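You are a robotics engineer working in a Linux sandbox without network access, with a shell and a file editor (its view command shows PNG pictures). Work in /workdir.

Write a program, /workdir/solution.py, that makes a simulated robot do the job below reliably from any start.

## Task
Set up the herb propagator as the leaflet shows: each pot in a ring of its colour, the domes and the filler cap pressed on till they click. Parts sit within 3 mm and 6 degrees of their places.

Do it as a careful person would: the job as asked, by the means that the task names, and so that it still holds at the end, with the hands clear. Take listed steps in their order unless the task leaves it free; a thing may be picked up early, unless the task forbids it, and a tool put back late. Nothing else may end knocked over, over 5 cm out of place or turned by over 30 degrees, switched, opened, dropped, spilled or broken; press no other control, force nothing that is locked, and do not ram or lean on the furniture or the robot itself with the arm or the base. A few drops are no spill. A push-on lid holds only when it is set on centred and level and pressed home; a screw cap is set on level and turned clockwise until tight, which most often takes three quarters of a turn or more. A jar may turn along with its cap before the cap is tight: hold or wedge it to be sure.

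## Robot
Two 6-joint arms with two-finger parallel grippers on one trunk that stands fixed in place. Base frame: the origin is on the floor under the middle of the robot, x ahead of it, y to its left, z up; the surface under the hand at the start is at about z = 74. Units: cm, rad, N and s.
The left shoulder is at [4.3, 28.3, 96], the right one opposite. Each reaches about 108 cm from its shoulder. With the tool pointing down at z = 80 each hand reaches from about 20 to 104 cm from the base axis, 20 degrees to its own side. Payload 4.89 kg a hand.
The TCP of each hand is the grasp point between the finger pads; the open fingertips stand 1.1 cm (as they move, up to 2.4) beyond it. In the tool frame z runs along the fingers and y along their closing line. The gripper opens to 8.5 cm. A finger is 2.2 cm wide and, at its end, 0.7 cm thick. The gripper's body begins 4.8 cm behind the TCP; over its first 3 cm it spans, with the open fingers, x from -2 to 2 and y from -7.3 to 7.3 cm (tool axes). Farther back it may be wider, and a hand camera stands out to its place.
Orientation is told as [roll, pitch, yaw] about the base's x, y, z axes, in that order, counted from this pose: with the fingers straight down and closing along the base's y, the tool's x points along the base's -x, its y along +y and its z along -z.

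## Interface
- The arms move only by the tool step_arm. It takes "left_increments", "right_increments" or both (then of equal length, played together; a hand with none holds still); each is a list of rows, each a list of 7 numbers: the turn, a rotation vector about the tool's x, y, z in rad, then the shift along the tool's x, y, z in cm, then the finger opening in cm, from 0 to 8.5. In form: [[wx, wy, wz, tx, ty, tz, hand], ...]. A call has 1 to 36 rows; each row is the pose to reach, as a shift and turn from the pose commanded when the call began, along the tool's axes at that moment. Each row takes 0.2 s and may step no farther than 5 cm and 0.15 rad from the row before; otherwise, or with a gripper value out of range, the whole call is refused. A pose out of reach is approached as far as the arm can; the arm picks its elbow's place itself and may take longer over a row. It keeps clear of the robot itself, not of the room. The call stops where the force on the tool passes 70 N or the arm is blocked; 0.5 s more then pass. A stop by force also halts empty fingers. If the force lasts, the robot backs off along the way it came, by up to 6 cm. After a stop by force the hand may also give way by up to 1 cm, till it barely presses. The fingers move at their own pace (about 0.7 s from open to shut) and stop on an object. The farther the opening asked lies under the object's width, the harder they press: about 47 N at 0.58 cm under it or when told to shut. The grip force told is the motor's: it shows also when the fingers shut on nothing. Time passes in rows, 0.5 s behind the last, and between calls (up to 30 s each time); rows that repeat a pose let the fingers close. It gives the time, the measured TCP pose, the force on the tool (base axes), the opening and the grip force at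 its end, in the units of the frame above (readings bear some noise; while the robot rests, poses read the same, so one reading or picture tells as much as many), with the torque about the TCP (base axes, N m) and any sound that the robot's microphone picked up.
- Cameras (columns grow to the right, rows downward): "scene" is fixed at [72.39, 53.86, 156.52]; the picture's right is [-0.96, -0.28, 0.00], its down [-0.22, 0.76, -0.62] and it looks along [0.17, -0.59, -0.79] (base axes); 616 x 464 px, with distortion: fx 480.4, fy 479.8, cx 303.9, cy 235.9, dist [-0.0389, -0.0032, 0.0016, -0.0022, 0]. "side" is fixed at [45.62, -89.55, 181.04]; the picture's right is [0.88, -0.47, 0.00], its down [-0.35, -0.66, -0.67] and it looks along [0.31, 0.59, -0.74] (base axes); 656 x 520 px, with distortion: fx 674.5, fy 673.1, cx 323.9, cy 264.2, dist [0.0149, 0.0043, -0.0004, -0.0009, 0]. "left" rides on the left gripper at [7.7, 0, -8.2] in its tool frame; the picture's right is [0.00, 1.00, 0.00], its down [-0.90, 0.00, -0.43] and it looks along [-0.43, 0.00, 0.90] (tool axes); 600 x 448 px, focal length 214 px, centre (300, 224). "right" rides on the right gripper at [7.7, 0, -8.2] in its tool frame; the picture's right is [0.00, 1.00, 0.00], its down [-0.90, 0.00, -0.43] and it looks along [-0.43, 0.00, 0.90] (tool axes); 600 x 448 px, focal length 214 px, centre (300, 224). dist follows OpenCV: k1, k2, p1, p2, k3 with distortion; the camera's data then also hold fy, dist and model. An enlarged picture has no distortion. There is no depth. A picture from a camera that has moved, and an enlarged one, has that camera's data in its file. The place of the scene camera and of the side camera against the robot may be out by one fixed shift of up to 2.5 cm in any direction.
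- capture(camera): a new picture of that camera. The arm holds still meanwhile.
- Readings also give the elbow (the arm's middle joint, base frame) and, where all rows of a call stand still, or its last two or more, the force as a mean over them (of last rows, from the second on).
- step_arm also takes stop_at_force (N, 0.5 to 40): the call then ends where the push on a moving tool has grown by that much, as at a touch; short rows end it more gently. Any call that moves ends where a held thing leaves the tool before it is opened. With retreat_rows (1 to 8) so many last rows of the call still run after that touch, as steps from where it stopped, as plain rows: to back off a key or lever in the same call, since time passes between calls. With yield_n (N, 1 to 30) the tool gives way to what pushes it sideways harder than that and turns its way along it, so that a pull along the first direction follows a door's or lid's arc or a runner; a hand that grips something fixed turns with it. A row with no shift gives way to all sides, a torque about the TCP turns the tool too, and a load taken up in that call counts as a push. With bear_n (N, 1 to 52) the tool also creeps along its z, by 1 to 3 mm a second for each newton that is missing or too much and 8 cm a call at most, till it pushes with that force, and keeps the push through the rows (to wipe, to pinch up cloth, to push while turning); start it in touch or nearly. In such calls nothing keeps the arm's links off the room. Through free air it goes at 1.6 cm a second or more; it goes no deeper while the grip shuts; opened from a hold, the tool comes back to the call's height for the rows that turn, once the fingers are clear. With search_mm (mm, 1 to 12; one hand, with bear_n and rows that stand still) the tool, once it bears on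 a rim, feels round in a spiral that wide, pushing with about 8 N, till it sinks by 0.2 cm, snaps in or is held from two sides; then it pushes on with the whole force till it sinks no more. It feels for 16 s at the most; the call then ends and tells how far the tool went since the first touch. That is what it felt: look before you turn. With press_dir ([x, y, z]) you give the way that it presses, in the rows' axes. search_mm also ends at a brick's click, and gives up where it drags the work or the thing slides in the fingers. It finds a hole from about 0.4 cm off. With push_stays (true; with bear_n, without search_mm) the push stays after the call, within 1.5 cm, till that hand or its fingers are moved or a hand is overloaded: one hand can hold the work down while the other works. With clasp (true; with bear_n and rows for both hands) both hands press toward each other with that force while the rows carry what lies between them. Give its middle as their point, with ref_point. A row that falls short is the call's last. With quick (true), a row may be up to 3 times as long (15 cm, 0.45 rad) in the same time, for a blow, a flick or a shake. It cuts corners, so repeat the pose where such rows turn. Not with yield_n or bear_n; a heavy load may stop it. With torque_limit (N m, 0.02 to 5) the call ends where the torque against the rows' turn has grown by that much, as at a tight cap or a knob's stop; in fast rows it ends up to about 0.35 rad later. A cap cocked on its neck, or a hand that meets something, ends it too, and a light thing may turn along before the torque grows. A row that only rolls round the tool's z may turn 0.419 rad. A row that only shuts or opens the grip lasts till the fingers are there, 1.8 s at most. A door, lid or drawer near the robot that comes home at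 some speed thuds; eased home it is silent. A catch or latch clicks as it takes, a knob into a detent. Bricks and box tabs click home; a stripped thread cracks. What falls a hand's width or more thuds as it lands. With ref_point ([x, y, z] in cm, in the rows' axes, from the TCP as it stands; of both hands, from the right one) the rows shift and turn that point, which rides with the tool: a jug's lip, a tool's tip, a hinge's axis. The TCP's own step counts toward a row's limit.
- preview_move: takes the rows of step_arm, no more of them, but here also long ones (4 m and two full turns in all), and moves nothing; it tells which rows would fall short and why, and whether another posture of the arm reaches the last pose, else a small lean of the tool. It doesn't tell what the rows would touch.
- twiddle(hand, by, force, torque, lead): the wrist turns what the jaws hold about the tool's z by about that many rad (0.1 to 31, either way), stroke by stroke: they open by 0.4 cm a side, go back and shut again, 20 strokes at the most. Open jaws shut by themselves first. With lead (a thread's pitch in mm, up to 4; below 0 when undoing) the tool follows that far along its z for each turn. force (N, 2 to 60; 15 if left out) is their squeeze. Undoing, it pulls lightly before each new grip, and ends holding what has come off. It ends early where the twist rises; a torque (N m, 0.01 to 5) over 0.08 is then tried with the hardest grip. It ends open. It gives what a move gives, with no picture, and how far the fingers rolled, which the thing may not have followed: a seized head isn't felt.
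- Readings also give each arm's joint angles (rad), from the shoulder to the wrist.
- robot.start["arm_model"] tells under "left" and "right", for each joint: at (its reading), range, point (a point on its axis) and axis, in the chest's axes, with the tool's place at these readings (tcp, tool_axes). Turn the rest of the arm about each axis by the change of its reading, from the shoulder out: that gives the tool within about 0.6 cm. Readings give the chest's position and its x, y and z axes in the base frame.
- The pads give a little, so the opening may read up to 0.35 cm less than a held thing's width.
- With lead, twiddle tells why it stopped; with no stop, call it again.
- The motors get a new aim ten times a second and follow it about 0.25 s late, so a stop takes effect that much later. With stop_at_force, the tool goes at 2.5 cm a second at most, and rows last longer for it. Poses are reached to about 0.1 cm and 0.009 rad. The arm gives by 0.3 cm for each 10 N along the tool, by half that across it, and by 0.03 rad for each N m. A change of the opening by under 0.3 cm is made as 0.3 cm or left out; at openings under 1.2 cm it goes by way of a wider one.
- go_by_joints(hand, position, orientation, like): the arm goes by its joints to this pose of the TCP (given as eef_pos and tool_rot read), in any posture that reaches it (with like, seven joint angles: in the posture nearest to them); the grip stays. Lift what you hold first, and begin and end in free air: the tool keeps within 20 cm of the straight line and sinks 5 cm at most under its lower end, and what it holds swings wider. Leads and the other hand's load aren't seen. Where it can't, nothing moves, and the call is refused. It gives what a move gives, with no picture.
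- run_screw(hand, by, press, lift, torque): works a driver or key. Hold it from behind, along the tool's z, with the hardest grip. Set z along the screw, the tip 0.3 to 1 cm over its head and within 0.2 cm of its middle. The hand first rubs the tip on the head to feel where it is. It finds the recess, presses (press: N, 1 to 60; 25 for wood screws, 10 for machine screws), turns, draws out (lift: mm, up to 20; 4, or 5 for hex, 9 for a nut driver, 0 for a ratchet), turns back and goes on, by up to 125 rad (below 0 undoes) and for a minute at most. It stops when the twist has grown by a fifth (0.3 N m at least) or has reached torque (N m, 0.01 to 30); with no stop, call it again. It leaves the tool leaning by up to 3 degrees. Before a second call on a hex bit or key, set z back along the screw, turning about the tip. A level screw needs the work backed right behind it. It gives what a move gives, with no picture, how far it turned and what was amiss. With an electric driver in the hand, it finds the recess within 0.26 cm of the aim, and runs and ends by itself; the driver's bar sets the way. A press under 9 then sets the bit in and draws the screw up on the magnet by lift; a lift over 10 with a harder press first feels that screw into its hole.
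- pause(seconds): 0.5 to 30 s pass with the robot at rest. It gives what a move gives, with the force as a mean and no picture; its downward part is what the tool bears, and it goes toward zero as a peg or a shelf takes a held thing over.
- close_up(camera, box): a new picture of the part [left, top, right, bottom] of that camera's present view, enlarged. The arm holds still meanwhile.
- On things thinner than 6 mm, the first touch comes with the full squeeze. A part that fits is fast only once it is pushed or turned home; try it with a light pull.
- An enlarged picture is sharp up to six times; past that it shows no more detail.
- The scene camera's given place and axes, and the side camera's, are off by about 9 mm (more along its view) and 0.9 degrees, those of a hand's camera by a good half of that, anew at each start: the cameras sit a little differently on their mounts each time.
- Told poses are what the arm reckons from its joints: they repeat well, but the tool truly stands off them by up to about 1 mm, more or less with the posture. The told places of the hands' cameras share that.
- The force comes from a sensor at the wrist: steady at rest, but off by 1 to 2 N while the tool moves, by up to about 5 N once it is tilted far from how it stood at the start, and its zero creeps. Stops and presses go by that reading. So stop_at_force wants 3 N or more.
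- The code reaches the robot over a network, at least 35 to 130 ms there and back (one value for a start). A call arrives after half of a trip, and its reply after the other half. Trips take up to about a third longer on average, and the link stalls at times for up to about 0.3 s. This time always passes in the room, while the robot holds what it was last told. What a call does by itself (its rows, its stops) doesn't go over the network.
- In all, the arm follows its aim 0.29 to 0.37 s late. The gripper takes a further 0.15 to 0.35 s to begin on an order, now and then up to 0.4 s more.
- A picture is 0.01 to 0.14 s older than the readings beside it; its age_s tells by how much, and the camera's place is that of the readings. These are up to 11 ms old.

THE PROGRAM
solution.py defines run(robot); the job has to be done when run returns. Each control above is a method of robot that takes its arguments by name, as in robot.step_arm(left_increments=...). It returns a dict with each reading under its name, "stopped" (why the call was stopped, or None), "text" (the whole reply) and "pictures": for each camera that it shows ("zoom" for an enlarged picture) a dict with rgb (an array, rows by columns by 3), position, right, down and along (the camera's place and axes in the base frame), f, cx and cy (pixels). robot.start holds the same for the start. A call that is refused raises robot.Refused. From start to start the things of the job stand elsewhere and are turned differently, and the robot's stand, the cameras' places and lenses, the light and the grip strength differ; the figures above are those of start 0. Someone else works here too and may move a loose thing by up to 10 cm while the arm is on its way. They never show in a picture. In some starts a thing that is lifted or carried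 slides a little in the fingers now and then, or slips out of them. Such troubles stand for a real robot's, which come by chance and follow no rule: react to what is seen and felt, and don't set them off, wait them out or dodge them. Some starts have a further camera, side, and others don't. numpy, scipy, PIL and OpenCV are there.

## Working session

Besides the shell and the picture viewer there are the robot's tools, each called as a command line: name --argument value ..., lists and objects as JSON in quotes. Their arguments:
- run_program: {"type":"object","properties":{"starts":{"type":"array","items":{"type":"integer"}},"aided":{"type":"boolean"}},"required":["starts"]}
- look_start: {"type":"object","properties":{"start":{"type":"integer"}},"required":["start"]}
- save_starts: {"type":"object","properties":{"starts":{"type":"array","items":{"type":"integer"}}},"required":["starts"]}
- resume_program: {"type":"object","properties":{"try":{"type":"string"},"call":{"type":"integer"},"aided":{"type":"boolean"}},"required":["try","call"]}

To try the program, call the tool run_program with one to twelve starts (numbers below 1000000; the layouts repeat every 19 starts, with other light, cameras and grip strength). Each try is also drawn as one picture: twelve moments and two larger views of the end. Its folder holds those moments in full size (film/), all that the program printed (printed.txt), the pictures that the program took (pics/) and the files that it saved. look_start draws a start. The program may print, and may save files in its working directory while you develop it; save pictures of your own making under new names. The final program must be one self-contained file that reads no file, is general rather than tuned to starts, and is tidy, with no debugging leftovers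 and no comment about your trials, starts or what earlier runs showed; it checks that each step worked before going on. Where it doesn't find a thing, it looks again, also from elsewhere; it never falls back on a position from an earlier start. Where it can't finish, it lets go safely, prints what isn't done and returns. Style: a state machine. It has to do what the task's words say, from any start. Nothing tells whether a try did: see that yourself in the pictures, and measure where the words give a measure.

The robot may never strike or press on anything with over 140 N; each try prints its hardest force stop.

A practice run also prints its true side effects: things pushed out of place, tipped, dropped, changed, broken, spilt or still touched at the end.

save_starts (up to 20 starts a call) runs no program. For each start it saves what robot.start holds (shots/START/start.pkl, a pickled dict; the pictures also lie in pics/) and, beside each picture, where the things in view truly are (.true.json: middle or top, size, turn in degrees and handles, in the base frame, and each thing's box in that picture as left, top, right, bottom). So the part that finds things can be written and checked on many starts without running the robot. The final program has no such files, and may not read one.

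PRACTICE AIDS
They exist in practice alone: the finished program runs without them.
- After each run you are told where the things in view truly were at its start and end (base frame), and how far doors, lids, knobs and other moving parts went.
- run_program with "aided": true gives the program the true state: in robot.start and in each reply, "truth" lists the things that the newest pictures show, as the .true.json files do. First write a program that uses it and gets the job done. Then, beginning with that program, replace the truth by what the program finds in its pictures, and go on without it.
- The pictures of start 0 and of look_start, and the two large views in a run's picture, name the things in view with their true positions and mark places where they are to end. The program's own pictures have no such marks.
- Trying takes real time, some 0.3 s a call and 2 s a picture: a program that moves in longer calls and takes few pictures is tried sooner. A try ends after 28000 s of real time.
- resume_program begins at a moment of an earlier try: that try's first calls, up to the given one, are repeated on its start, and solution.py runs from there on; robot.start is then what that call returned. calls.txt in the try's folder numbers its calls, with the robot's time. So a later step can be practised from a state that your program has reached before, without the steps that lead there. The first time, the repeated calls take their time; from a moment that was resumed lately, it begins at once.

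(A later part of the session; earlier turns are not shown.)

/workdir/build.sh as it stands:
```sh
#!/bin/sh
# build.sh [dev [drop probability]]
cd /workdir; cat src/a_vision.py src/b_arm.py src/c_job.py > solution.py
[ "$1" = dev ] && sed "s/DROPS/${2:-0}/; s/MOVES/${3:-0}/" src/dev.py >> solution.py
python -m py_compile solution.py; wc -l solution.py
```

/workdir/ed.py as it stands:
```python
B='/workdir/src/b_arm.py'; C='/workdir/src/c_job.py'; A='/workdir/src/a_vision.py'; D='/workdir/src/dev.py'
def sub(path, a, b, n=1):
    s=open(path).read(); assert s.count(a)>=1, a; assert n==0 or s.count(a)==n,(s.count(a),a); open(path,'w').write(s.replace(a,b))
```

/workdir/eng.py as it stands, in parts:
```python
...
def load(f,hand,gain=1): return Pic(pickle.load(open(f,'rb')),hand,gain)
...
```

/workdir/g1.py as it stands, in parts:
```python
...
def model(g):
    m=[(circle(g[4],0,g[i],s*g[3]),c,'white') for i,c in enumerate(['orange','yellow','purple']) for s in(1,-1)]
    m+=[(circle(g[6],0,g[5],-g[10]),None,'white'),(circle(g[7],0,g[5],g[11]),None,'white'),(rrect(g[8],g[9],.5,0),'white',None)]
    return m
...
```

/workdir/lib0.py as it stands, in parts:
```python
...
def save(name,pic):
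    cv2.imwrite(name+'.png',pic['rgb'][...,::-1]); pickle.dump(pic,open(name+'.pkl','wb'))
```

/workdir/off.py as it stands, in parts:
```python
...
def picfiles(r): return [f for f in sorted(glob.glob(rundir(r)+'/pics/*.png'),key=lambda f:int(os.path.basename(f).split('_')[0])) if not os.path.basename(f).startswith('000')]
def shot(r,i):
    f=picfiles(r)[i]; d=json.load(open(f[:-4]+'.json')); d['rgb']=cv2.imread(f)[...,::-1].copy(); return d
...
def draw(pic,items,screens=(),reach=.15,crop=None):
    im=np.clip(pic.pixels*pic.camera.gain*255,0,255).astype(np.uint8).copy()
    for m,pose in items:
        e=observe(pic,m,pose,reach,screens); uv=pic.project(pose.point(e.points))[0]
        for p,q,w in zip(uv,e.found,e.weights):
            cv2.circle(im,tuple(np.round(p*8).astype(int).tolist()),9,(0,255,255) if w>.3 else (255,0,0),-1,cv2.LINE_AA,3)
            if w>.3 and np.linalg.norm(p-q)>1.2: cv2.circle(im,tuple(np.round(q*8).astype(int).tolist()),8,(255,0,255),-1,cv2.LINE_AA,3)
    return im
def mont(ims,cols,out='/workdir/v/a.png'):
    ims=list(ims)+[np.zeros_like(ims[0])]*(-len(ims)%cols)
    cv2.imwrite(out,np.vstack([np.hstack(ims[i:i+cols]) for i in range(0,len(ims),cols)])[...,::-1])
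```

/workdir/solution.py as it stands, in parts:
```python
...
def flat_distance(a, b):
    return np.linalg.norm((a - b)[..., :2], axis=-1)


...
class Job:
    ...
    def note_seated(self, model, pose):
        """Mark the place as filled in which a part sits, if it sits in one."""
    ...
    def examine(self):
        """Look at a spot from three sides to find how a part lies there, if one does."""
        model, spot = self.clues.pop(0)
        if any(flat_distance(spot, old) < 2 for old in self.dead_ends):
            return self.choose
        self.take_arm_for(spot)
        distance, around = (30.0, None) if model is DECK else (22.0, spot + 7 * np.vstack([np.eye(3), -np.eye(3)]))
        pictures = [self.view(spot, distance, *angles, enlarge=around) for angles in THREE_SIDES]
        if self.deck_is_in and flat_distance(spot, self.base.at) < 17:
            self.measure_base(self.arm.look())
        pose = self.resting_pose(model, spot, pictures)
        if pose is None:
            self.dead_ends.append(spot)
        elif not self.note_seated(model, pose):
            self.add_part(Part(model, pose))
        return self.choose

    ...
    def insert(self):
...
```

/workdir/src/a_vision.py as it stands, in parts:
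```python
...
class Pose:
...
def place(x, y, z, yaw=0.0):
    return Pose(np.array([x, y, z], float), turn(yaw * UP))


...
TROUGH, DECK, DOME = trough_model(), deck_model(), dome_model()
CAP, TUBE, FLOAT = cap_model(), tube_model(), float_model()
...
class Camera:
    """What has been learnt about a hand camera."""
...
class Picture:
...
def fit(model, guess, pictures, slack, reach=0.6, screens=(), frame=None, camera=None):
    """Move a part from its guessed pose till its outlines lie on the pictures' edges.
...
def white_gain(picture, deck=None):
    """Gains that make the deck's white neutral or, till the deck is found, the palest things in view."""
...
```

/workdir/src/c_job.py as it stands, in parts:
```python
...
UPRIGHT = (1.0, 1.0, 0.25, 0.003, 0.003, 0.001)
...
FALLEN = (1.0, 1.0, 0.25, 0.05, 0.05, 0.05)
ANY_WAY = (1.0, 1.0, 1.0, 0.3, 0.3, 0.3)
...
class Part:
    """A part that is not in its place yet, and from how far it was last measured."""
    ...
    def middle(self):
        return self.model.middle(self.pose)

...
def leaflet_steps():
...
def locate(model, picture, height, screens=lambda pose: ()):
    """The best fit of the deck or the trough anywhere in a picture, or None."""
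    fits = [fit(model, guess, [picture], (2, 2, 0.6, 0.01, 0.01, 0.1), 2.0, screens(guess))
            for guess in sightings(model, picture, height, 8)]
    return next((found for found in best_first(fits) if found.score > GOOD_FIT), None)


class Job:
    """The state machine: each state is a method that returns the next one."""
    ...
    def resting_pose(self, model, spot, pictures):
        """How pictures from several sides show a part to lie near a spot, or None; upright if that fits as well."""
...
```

View /workdir/v/a.png

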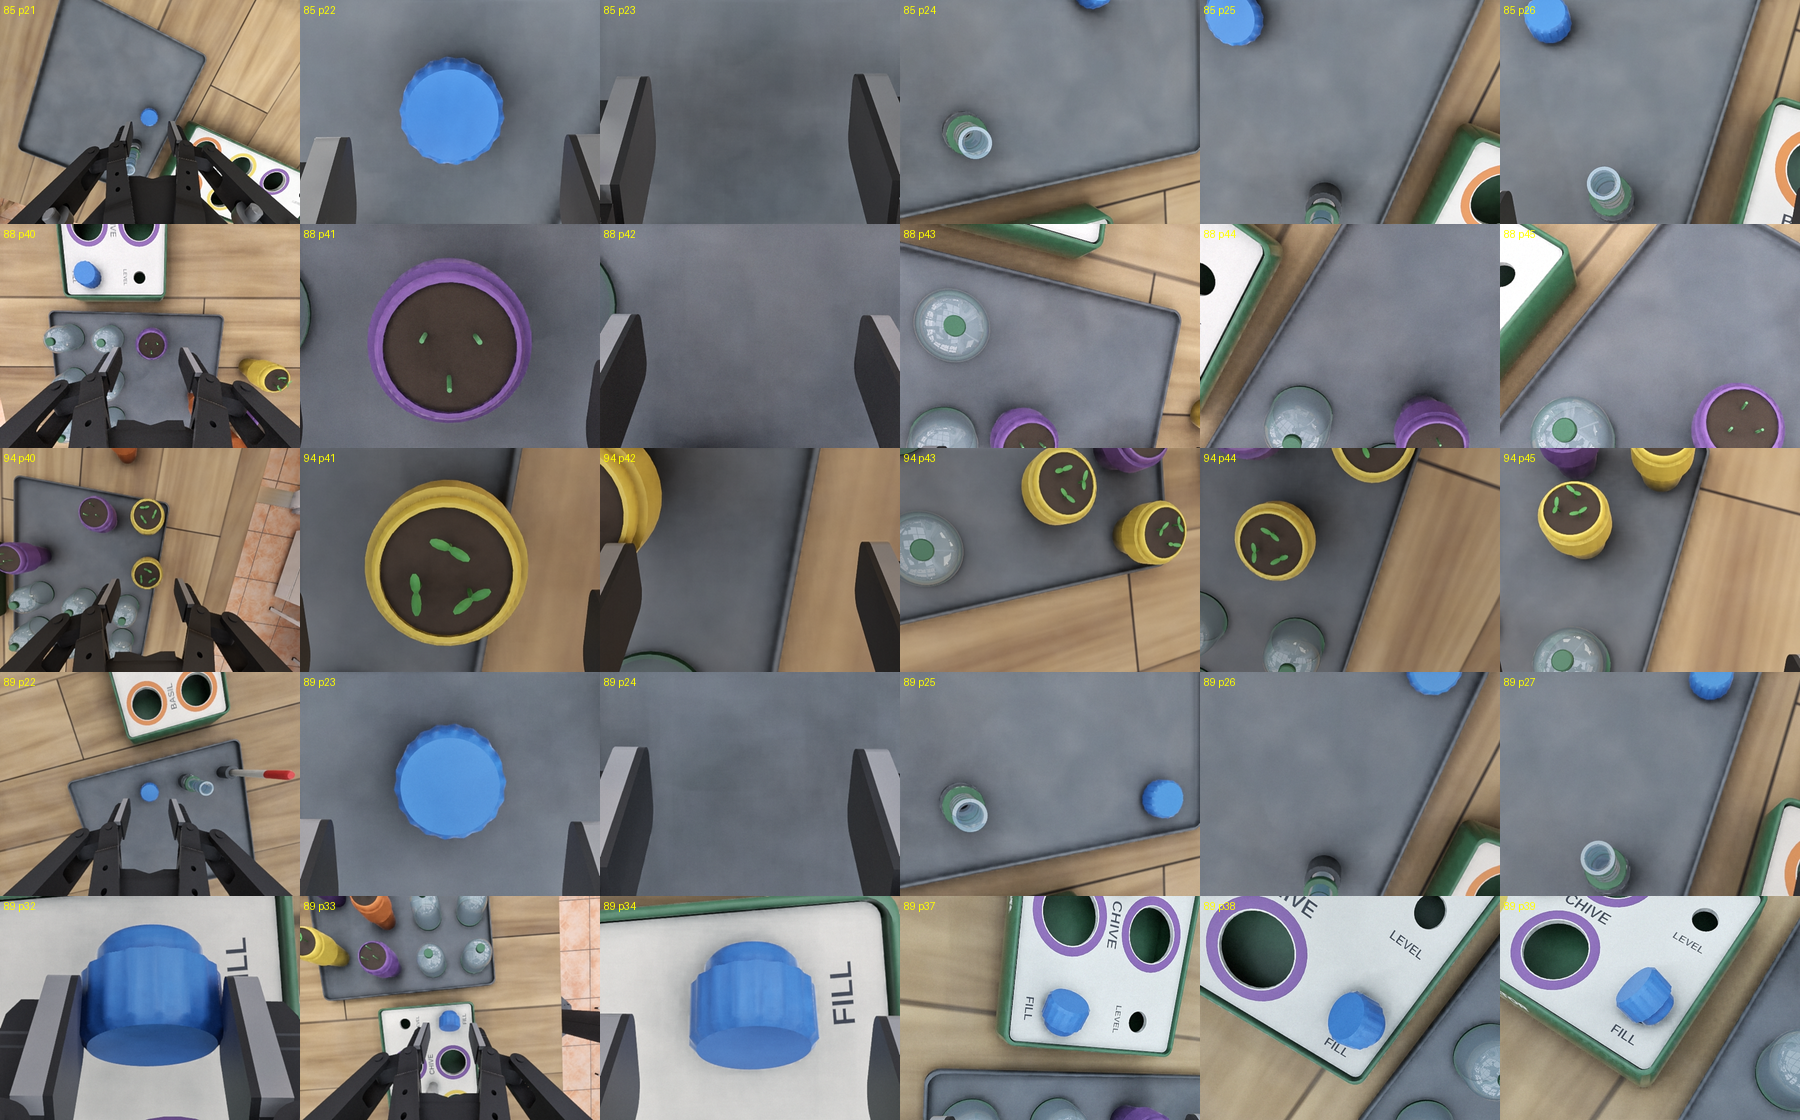

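```bash
cd /workdir && python - <<'EOF'
import glob,os,re,json
import numpy as np
from PIL import Image, ImageDraw
def pics(s):
    return [f for f in sorted(glob.glob(f'runs/039_start{s}/pics/*.png'),key=lambda f:int(os.path.basename(f).split('_')[0])) if not os.path.basename(f).startswith('000')]
P=pics(89); idx=[28,29,30,31,32,33,34,41,42,43,44,45,46,47,48]
W=Image.new('RGB',(360*5,269*3))
for k,i in enumerate(idx):
    im=Image.open(P[i]).convert('RGB').resize((360,269),Image.LANCZOS); ImageDraw.Draw(im).text((4,4),f'p{i}',fill=(255,255,0)); W.paste(im,(360*(k%5),269*(k//5)))
    d=json.load(open(P[i][:-4]+'.json')); print(i,os.path.basename(P[i]),np.round(d['position'],1),np.round(d['along'],2))
W.save('v/a.png')
EOF
```

```text
28 090_left.png [87.3 14.6 87.2] [ 0.83  0.21 -0.52]
29 091_zoom.png [87.3 14.6 87.2] [ 0.83  0.21 -0.52]
30 093_zoom.png [87.3 14.4 80.8] [ 0.82  0.22 -0.53]
31 100_left.png [ 79.9 -18.9  94. ] [ 0.01  0.06 -1.  ]
32 101_zoom.png [ 79.9 -18.9  94.1] [ 0.01  0.06 -1.  ]
33 105_left.png [ 79.9 -18.7  95.1] [ 0.01  0.05 -1.  ]
34 106_zoom.png [ 79.9 -18.7  95.1] [ 0.01  0.05 -1.  ]
41 124_right.png [80.8 -3.8 88.5] [-0.03 -0.83 -0.55]
42 125_zoom.png [80.8 -3.8 88.5] [-0.03 -0.83 -0.55]
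43 127_zoom.png [80.8 -3.9 83.9] [-0.03 -0.83 -0.55]
44 133_right.png [ 79.9 -13.   94. ] [ 0.01 -0.05 -1.  ]
45 134_zoom.png [ 79.9 -13.   94. ] [ 0.01 -0.05 -1.  ]
46 138_right.png [ 79.9 -13.   95. ] [ 0.01 -0.04 -1.  ]
47 139_zoom.png [ 79.9 -13.   95. ] [ 0.01 -0.04 -1.  ]
48 145_right.png [79.2 -9.8 93.4] [ 0.05 -0.24 -0.97]
```

View /workdir/v/a.png

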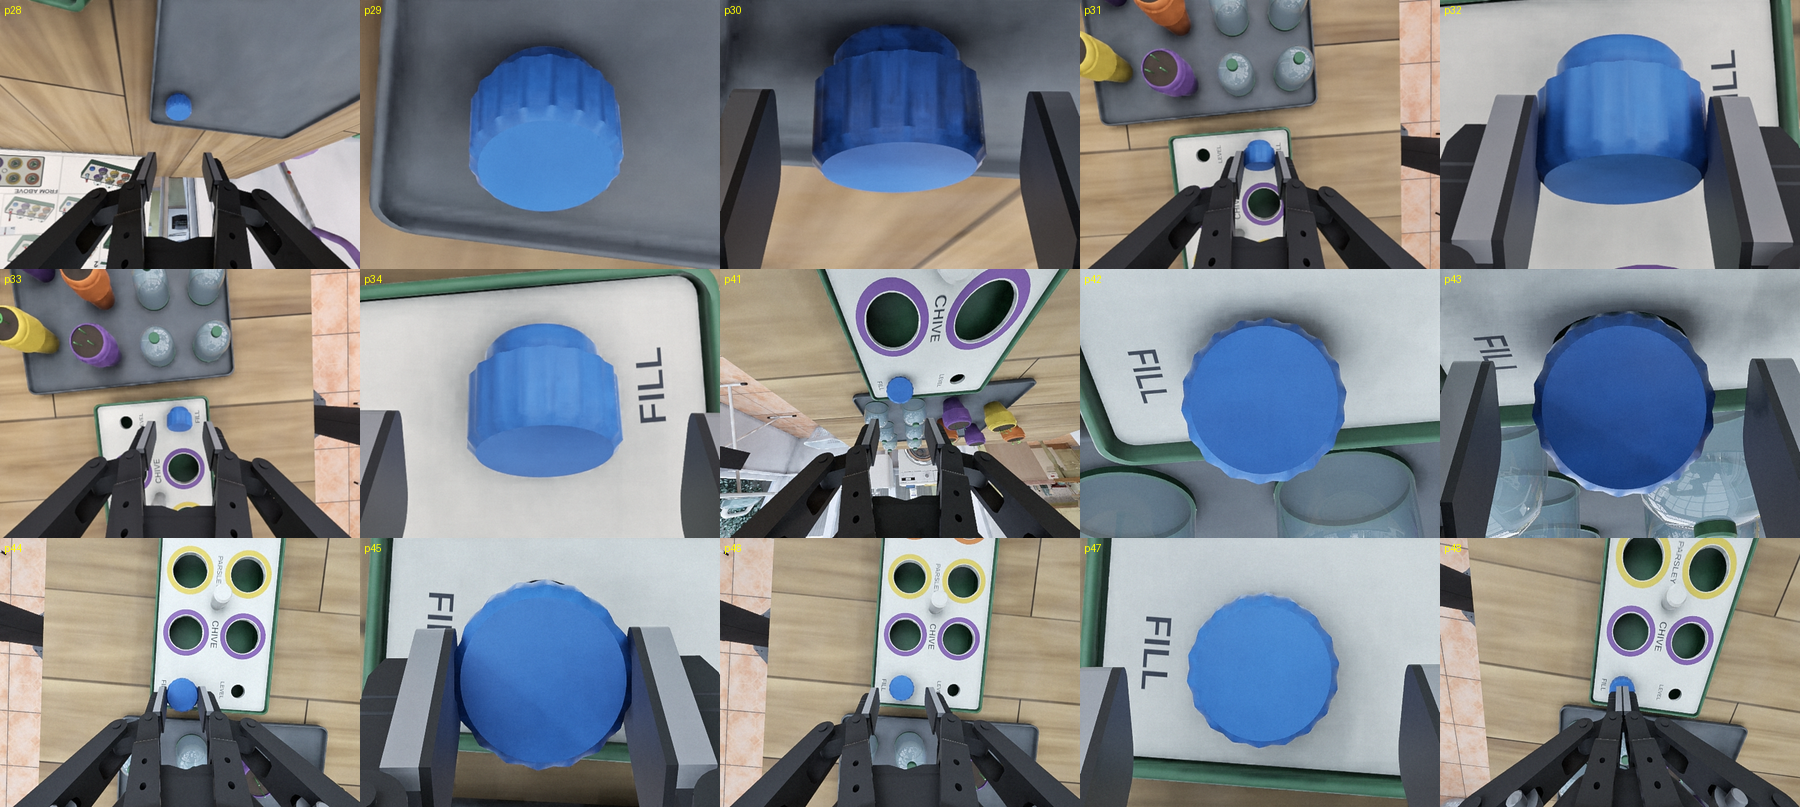

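```bash
cd /workdir; cat h7.py; cat > /tmp/ex.py <<'EOF'
exec(open('/workdir/off.py').read())
r='39_89'
J=Job.__new__(Job); J.steps=leaflet_steps(); J.seats=sum(J.steps,[]); J.loose=[];J.holders=[];J.table=74.
cam=Camera()
P=lambda i,g=8.5: Picture(shot(r,i),cam,g)
print([os.path.basename(f) for f in picfiles(r)[:36]])
p=P(0); cam.gain=white_gain(p); f=locate(DECK,p,74.8); cam.gain=white_gain(p,f.pose)
ps=[P(i) for i in range(1,6)]
f=fit(DECK,place(*f.pose.at[:2],74.8,f.pose.yaw),ps,(2,2,.1,.01,.01,.1),2.,camera=cam); print(f.score,f.pose.at,cam.mount.at)
cam.gain=np.mean([white_gain(p,f.pose) for p in ps],axis=0)
J.base=place(83.7,-4.0,77.8,np.radians(-89)); J.seats[0].filled=J.seats[0].pose
J.loose=[Part(TUBE,place(83,19.3,74.4)),Part(FLOAT,place(76,19.3,74.4))]
ps=[P(i) for i in (25,26,27)]
spot=np.array([90,19.3,75.6])
pose=J.resting_pose(CAP,spot,ps); print(pose.at,np.degrees(pose.lean),CAP.middle(pose))
f=fit(CAP,pose,ps,ANY_WAY,.3); print(f.score,f.matched,f.seen)
u=fit(CAP,Pose(np.r_[CAP.middle(pose)[:2],74.4]),ps,UPRIGHT,1.); print(u.score,u.matched,u.seen,u.pose.at)
for i,g in ((29,4.5),(30,4.5)):
    a=fit(CAP,pose,[P(i,g)],FALLEN); b=fit(CAP,u.pose,[P(i,g)],UPRIGHT); print(i,a.score,np.degrees(a.pose.lean),b.score,b.pose.at)
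mont([draw(p,[(CAP,pose)]) for p in ps]+[draw(p,[(CAP,u.pose)]) for p in ps],3)
EOF
python /tmp/ex.py
```

```text
# h7.py RUN.. [model substring]: replay the examine searches with the present code
exec(open('/workdir/off.py').read())
import ast
key=next((a for a in sys.argv[1:] if '_' not in a),'')
for r in [a for a in sys.argv[1:] if '_' in a]:
    L=open(rundir(r)+'/log.txt').read().split('\n== '); F=fits(r); seen=[]
    for b in L:
        if not b.startswith('examine'): continue
        m=re.search(r'clues (\[.*\])',b); name,spot=ast.literal_eval(m.group(1))[0]; spot=np.array(spot)
        ks=[int(k) for k,n in re.findall(r'fit(\d+) ([a-z ]+) p\d+',b) if n==name]
        if not ks or name=='deck' or key not in name: continue
        if any(n==name and flat_distance(s,spot)<1.0 for n,s in seen): continue
        seen.append((name,spot))
        c=case(r,ks[0]); model=c['model']; pics=c['pictures']; scr=c['screens']
        known=[s for s in scr if not (abs(s.half[0]-14.2)<.01 or (s.is_round and abs(s.half[0]-1.0)<.01))]
        t=time.time()
        g=any_way_up(model,spot,pics,known,74.0)[:60]
        rough=best_first(fit(model,x,pics,ANY_WAY,1.5,scr) for x in g)
        b=best_first(fit(model,f.pose,pics,ANY_WAY,1.0,scr) for f in rough[:8])[0]
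        old=max(F[k]['score'] for k in ks); T=F[ks[0]]['truth'] or []
        T=[x for x in T if name.split()[0] in x['name']]; mid=model.middle(b.pose)
        x=min(T,key=lambda x:flat_distance(np.array(x['centre']),spot)) if T else None
        print(r,ks[0],name,spot[:2],'old %.2f new %.2f'%(old,b.score),mid.round(1),'lean %.0f'%np.degrees(b.pose.lean),'| truth',x and (x['centre'],x['tilt']),'%.0fs'%(time.time()-t),flush=True)
['004_left.png', '006_left.png', '008_left.png', '011_left.png', '013_left.png', '016_left.png', '019_left.png', '021_zoom.png', '023_zoom.png', '027_left.png', '028_zoom.png', '031_zoom.png', '036_left.png', '037_zoom.png', '044_left.png', '049_right.png', '052_right.png', '054_right.png', '057_right.png', '059_right.png', '062_right.png', '068_left.png', '073_left.png', '074_zoom.png', '077_zoom.png', '082_zoom.png', '084_zoom.png', '086_zoom.png', '090_left.png', '091_zoom.png', '093_zoom.png', '100_left.png', '101_zoom.png', '105_left.png', '106_zoom.png', '110_left.png']
0.997184420459878 [88.531 32.509 74.783] [ 7.568  0.017 -8.054]
[100.394  17.554  74.988] 53.720602308283226 [99.428 17.493 75.698]
0.8333333333333334 [120.   0.   0.   0.] [138.   0.   0.   0.]
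0.9230769230769231 [112.   8.   0.   0.] [112.  12.   0.   0.] [99.206 17.483 74.45 ]
29 0.7692307692307693 52.93606820204586 0.9210526315789473 [99.283 17.637 74.336]
30 0.47435897435897434 53.05028206759612 0.8658536585365854 [99.392 17.576 74.36 ]
```

```bash
cd /workdir && cat > /tmp/p.py <<'EOF'
from ed import *
sub(C,'''        """Look at a spot from three sides to find how a part lies there, if one does."""''','''        """Look at a spot from three sides for how a part lies there; one at the pictures' edge is looked at anew."""''')
sub(C,'''            self.dead_ends.append(spot)
        elif not self.note_seated(model, pose):''','''            self.dead_ends.append(spot)
        elif model is not DECK and flat_distance(model.middle(pose), spot) > 6:
            self.clues.insert(0, (model, model.middle(pose)))
        elif not self.note_seated(model, pose):''')
EOF
PYTHONPATH=. python /tmp/p.py; ./build.sh; awk 'length>120' solution.py; mkdir -p bak/v40; cp src/*.py bak/v40/; cp solution.py bak/v40/solution_clean.py; ./build.sh dev 0 0
```

```text
1963 solution.py
2116 solution.py
```

run_program --starts '[89,85,82,88]'

```text
start 89: the program ran to its end; ended at 964 s after 509 calls; force stops 0; side effects: none; picture: runs/040_start89/film.png
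truly, at the start (base frame, cm): propagator trough middle [83.6, -4.0, 76.1], turned -89.0 degrees; gauge tube middle [83.0, 19.3, 78.2], turned -90.0 degrees; red-tipped float middle [76.0, 19.3, 79.3], turned -90.0 degrees; pot deck middle [88.5, 32.5, 75.8], turned 0.0 degrees; orange basil pot middle [108.9, -38.6, 76.7], turned -8.0 degrees; orange basil pot middle [90.4, -34.4, 77.1], turned -88.0 degrees; yellow parsley pot middle [90.6, -41.4, 77.1], turned 161.0 degrees; yellow parsley pot middle [99.6, -28.5, 77.1], turned 57.0 degrees; purple chive pot middle [99.0, -39.1, 77.1], turned -25.0 degrees; purple chive pot middle [90.2, -25.8, 77.1], turned -88.0 degrees; clear dome middle [82.6, -26.1, 76.8], turned -88.0 degrees; clear dome middle [82.8, -34.7, 76.8], turned -88.0 degrees; blue filler cap middle [90.0, 19.3, 75.6], turned -90.0 degrees; clear dome middle [83.1, -43.3, 76.8], turned -88.0 degrees; clear dome middle [75.0, -26.3, 76.8], turned -88.0 degrees; clear dome middle [75.2, -34.9, 76.8], turned -88.0 degrees
truly, at the end (base frame, cm): propagator trough middle [83.8, -6.1, 76.1], turned -87.0 degrees; gauge tube middle [79.4, 24.1, 78.2], turned -99.0 degrees; red-tipped float middle [72.5, 24.3, 79.3], turned -87.0 degrees; pot deck middle [83.8, -6.1, 78.8], turned -87.0 degrees; orange basil pot middle [79.7, 4.1, 77.5], turned 25.0 degrees; orange basil pot middle [86.9, 4.5, 77.5], turned -55.0 degrees; yellow parsley pot middle [87.2, -3.1, 77.5], turned 154.0 degrees; yellow parsley pot middle [80.1, -3.5, 77.5], turned 56.0 degrees; purple chive pot middle [80.4, -11.0, 77.5], turned 17.0 degrees; purple chive pot middle [87.5, -10.7, 77.5], turned -30.0 degrees; clear dome middle [82.4, -40.7, 76.7], turned -61.0 degrees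; clear dome middle [80.1, -3.5, 82.0], turned 0.0 degrees; blue filler cap middle [80.7, -18.0, 78.2], turned 152.0 degrees; clear dome middle [87.5, -10.7, 82.0], turned -65.0 degrees; clear dome middle [79.7, 4.1, 82.0], turned -65.0 degrees; clear dome middle [87.2, -3.1, 82.0], turned 151.0 degrees
Not done: dome on the pot in the front purple ring; gauge tube in LEVEL; float in the gauge tube
approach:14 grasp:14 carry:14 align:14 insert:14 check:13 press:6 check_others:6 search:1 inspect:1 examine:21 relay:14 make_room:14 fetch_rake:14 nudge:14 lost:4 hunt:4 drops 0 moves 0 sim 964 real 1213 calls 509

start 85: the program ran to its end; ended at 592 s after 362 calls; force stops 0; side effects: none; picture: runs/040_start85/film.png
truly, at the start (base frame, cm): propagator trough middle [85.0, -3.0, 76.1], turned -90.0 degrees; gauge tube middle [83.0, 19.3, 78.2], turned -90.0 degrees; red-tipped float middle [76.0, 19.3, 79.3], turned -90.0 degrees; pot deck middle [88.5, 32.5, 75.8], turned 0.0 degrees; orange basil pot middle [112.1, -26.0, 76.7], turned 16.0 degrees; orange basil pot middle [93.7, -32.9, 77.1], turned -121.0 degrees; yellow parsley pot middle [84.5, -51.1, 76.7], turned -146.0 degrees; yellow parsley pot middle [97.8, -24.2, 77.1], turned -90.0 degrees; purple chive pot middle [102.4, -49.4, 76.7], turned 104.0 degrees; purple chive pot middle [90.2, -24.2, 77.1], turned -90.0 degrees; clear dome middle [82.6, -24.2, 76.8], turned -90.0 degrees; clear dome middle [82.6, -32.8, 76.8], turned -90.0 degrees; blue filler cap middle [90.0, 19.3, 75.6], turned -90.0 degrees; clear dome middle [82.6, -41.4, 76.8], turned -90.0 degrees; clear dome middle [75.0, -24.2, 76.8], turned -90.0 degrees; clear dome middle [75.0, -32.8, 76.8],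 turned -90.0 degrees
truly, at the end (base frame, cm): propagator trough middle [85.0, -3.0, 76.1], turned -90.0 degrees; gauge tube middle [88.7, -14.6, 78.4], turned -110.0 degrees; red-tipped float middle [88.8, -14.5, 79.3], turned -116.0 degrees; pot deck middle [85.1, -2.9, 78.8], turned -90.0 degrees; orange basil pot middle [81.5, 7.5, 77.5], turned -48.0 degrees; orange basil pot middle [88.7, 7.6, 77.5], turned -155.0 degrees; yellow parsley pot middle [88.7, -0.1, 77.5], turned -115.0 degrees; yellow parsley pot middle [81.5, -0.1, 77.5], turned 10.0 degrees; purple chive pot middle [81.6, -7.7, 77.5], turned 131.0 degrees; purple chive pot middle [88.7, -7.7, 77.5], turned -140.0 degrees; clear dome middle [81.6, -7.7, 82.0], turned -78.0 degrees; clear dome middle [81.5, -0.1, 82.0], turned -106.0 degrees; blue filler cap middle [81.5, -14.7, 78.2], turned 155.0 degrees; clear dome middle [88.7, -7.7, 82.0], turned -70.0 degrees; clear dome middle [81.5, 7.5, 82.0], turned -66.0 degrees; clear dome middle [88.7, -0.1, 82.0], turned -46.0 degrees
The propagator is set up.
approach:16 grasp:16 carry:16 align:16 insert:16 check:15 press:7 check_others:7 search:1 inspect:1 drops 0 moves 0 sim 592 real 715 calls 362

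start 82: the program ran to its end; ended at 582 s after 367 calls; force stops 0; side effects: none; picture: runs/040_start82/film.png
truly, at the start (base frame, cm): propagator trough middle [84.4, -2.9, 76.1], turned -89.0 degrees; gauge tube middle [83.0, 19.3, 78.2], turned -90.0 degrees; red-tipped float middle [76.0, 19.3, 79.3], turned -90.0 degrees; pot deck middle [88.5, 32.5, 75.8], turned 0.0 degrees; orange basil pot middle [102.3, -34.5, 77.1], turned -68.0 degrees; orange basil pot middle [95.4, -31.0, 77.1], turned 179.0 degrees; yellow parsley pot middle [91.3, -42.1, 77.1], turned -90.0 degrees; yellow parsley pot middle [98.9, -24.9, 77.1], turned -90.0 degrees; purple chive pot middle [94.5, -49.6, 76.7], turned 91.0 degrees; purple chive pot middle [91.3, -24.9, 77.1], turned -90.0 degrees; clear dome middle [83.7, -24.9, 76.8], turned -90.0 degrees; clear dome middle [83.7, -33.5, 76.8], turned -90.0 degrees; blue filler cap middle [90.0, 19.3, 75.6], turned -90.0 degrees; clear dome middle [83.7, -42.1, 76.8], turned -90.0 degrees; clear dome middle [76.1, -24.9, 76.8], turned -90.0 degrees; clear dome middle [76.1, -33.5, 76.8], turned -90.0 degrees
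truly, at the end (base frame, cm): propagator trough middle [84.4, -2.9, 76.1], turned -89.0 degrees; gauge tube middle [88.2, -14.7, 78.4], turned -109.0 degrees; red-tipped float middle [88.2, -14.7, 79.3], turned -114.0 degrees; pot deck middle [84.4, -2.9, 78.8], turned -89.0 degrees; orange basil pot middle [80.7, 7.5, 77.5], turned -37.0 degrees; orange basil pot middle [88.0, 7.6, 77.5], turned -160.0 degrees; yellow parsley pot middle [88.0, 0.0, 77.5], turned -64.0 degrees; yellow parsley pot middle [80.8, -0.1, 77.5], turned 15.0 degrees; purple chive pot middle [80.9, -7.7, 77.5], turned 122.0 degrees; purple chive pot middle [88.1, -7.7, 77.5], turned -74.0 degrees; clear dome middle [80.9, -7.7, 82.0], turned -79.0 degrees; clear dome middle [80.8, -0.1, 82.0], turned 28.0 degrees; blue filler cap middle [81.0, -14.7, 78.2], turned -80.0 degrees; clear dome middle [88.1, -7.7, 82.0], turned -16.0 degrees; clear dome middle [80.7, 7.5, 82.0], turned -68.0 degrees; clear dome middle [88.0, 0.0, 82.0], turned -66.0 degrees
The propagator is set up.
approach:18 grasp:16 carry:16 align:16 insert:16 check:15 press:7 check_others:7 search:1 give_up_grip:1 inspect:1 drops 0 moves 0 sim 582 real 720 calls 367

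start 88: the program ran to its end; ended at 606 s after 367 calls; force stops 0; side effects: none; picture: runs/040_start88/film.png
truly, at the start (base frame, cm): propagator trough middle [85.0, 7.0, 76.1], turned -90.0 degrees; gauge tube middle [82.7, 31.0, 78.2], turned -90.0 degrees; red-tipped float middle [75.7, 31.1, 79.3], turned -90.0 degrees; pot deck middle [88.2, 44.2, 75.8], turned 0.0 degrees; orange basil pot middle [99.7, -26.2, 77.1], turned 126.0 degrees; orange basil pot middle [107.3, -35.9, 76.7], turned -56.0 degrees; yellow parsley pot middle [91.1, -38.3, 76.7], turned 31.0 degrees; yellow parsley pot middle [109.9, -20.0, 76.7], turned 116.0 degrees; purple chive pot middle [110.0, -28.3, 76.7], turned 97.0 degrees; purple chive pot middle [90.6, -14.4, 77.1], turned -91.0 degrees; clear dome middle [83.0, -14.3, 76.8], turned -91.0 degrees; clear dome middle [82.8, -22.9, 76.8], turned -91.0 degrees; blue filler cap middle [89.7, 31.0, 75.6], turned -90.0 degrees; clear dome middle [82.6, -31.5, 76.8], turned -91.0 degrees; clear dome middle [75.4, -14.1, 76.8], turned -91.0 degrees; clear dome middle [75.2, -22.7, 76.8], turned -91.0 degrees
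truly, at the end (base frame, cm): propagator trough middle [85.2, 7.1, 76.1], turned -90.0 degrees; gauge tube middle [88.9, -4.7, 78.4], turned -117.0 degrees; red-tipped float middle [88.9, -4.8, 79.3], turned -123.0 degrees; pot deck middle [85.3, 7.2, 78.8], turned -90.0 degrees; orange basil pot middle [88.9, 17.6, 77.5], turned -138.0 degrees; orange basil pot middle [81.7, 17.6, 77.5], turned -21.0 degrees; yellow parsley pot middle [89.0, 10.0, 77.5], turned 55.0 degrees; yellow parsley pot middle [81.7, 10.0, 77.5], turned 96.0 degrees; purple chive pot middle [81.7, 2.4, 77.5], turned 117.0 degrees; purple chive pot middle [88.9, 2.4, 77.5], turned 174.0 degrees; clear dome middle [81.7, 2.4, 82.0], turned -72.0 degrees; clear dome middle [81.7, 10.0, 82.0], turned -46.0 degrees; blue filler cap middle [81.7, -4.6, 78.2], turned 65.0 degrees; clear dome middle [88.9, 2.4, 82.0], turned -44.0 degrees; clear dome middle [81.7, 17.6, 82.0], turned -71.0 degrees; clear dome middle [89.0, 10.0, 82.0], turned -65.0 degrees
The propagator is set up.
approach:17 grasp:16 carry:16 align:16 insert:16 check:15 press:7 check_others:7 search:1 inspect:1 drops 0 moves 0 sim 606 real 789 calls 367
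```

```bash
cd /workdir; cat lg.sh; grep -n "^==" runs/040_start89/log.txt | awk '{print $1,$2,$4,$9,$10,$11,$12,$13,$14,$15,$16,$17}' | grep -v "choose\|pick" | sed -n '50,200p' | awk '{printf "%s %s | ", $1, $2; if (NR%8==0) print ""}' | sed 's/:==//g'
```

```text
#!/bin/bash
# lg.sh 9_0 [fromcall tocall] : compact log; without calls, the state sequence
d=$(printf "runs/%03d_start%s" ${1%_*} ${1#*_})
if [ -z "$2" ]; then grep "^==\|FORCED\|FAKE" $d/log.txt | awk '{s=$2; if(s=="approach"){gsub(/[(),\047]/,"");printf "\n%s %s/%s: ",$4,$9,$(NF-2)} else if(s!="choose"&&s!="pick"&&s!="release") printf "%s ",substr(s,1,4)}' | awk '{k=$0; sub(/^[0-9]+ /,"",k); if(k==p){n++} else {if(n)print "   (x"n" more)"; n=0; print; p=k}}' | grep -v "gras carr alig inse chec \(pres chec \)\?$" | cut -c1-150; echo; exit; fi
awk -v a=$2 -v b=$3 '/^==/{on=($4>=a&&$4<=b)} on' $d/log.txt | grep -v "^== choose\|^== pick" | sed -E 's/ +/ /g; s/\[ /[/g; s/ \]/]/g; s/ real [0-9]+//; s/ax\(deg\)/ax/; s/stopped in row/stop/; s/ \((left|right) hand\)//; s/; the commanded.*//; s/-0\.( |\])/0\1/g' | cut -c1-${4:-190}
281 grasp | 285 carry | 289 align | 292 insert | 296 check | 301 approach | 307 grasp | 311 carry | 
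315 align | 318 insert | 322 check | 326 press | 333 check_others | 344 approach | 351 grasp | 355 carry | 
359 align | 362 insert | 366 check | 370 press | 376 check_others | 387 approach | 393 grasp | 397 carry | 
401 align | 404 insert | 408 check | 412 press | 417 check_others | 428 approach | 433 grasp | 437 carry | 
441 align | 444 insert | 448 check | 452 press | 458 check_others | 469 approach | 474 grasp | 478 carry | 
482 align | 485 insert | 489 check | 493 press | 498 check_others | 509 approach | 514 grasp | 518 carry | 
522 align | 525 insert | 529 check | 532 inspect | 544 examine | 559 examine | 574 examine | 590 relay | 
591 make_room | 592 fetch_rake | 593 nudge | 595 examine | 611 relay | 612 make_room | 613 fetch_rake | 614 nudge | 
616 examine | 632 relay | 633 make_room | 634 fetch_rake | 635 nudge | 637 examine | 653 relay | 654 make_room | 
655 fetch_rake | 656 nudge | 658 examine | 674 relay | 675 make_room | 676 fetch_rake | 677 nudge | 679 examine | 
695 relay | 696 make_room | 697 fetch_rake | 698 nudge | 700 examine | 718 relay | 719 make_room | 720 fetch_rake | 
721 nudge | 729 lost | 731 hunt | 736 examine | 751 examine | 754 examine | 769 examine | 785 examine | 
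800 relay | 801 make_room | 802 fetch_rake | 803 nudge | 811 lost | 813 hunt | 818 examine | 834 relay | 
835 make_room | 836 fetch_rake | 837 nudge | 844 lost | 846 hunt | 850 examine | 866 relay | 867 make_room | 
868 fetch_rake | 869 nudge | 875 lost | 877 hunt | 881 examine | 897 relay | 898 make_room | 899 fetch_rake | 
900 nudge | 902 examine | 918 relay | 919 make_room | 920 fetch_rake | 921 nudge | 923 examine | 939 relay | 
940 make_room | 941 fetch_rake | 942 nudge | 944 examine | 960 relay | 961 make_room | 962 fetch_rake | 963 nudge | 
965 examine | 982 finish | 
```

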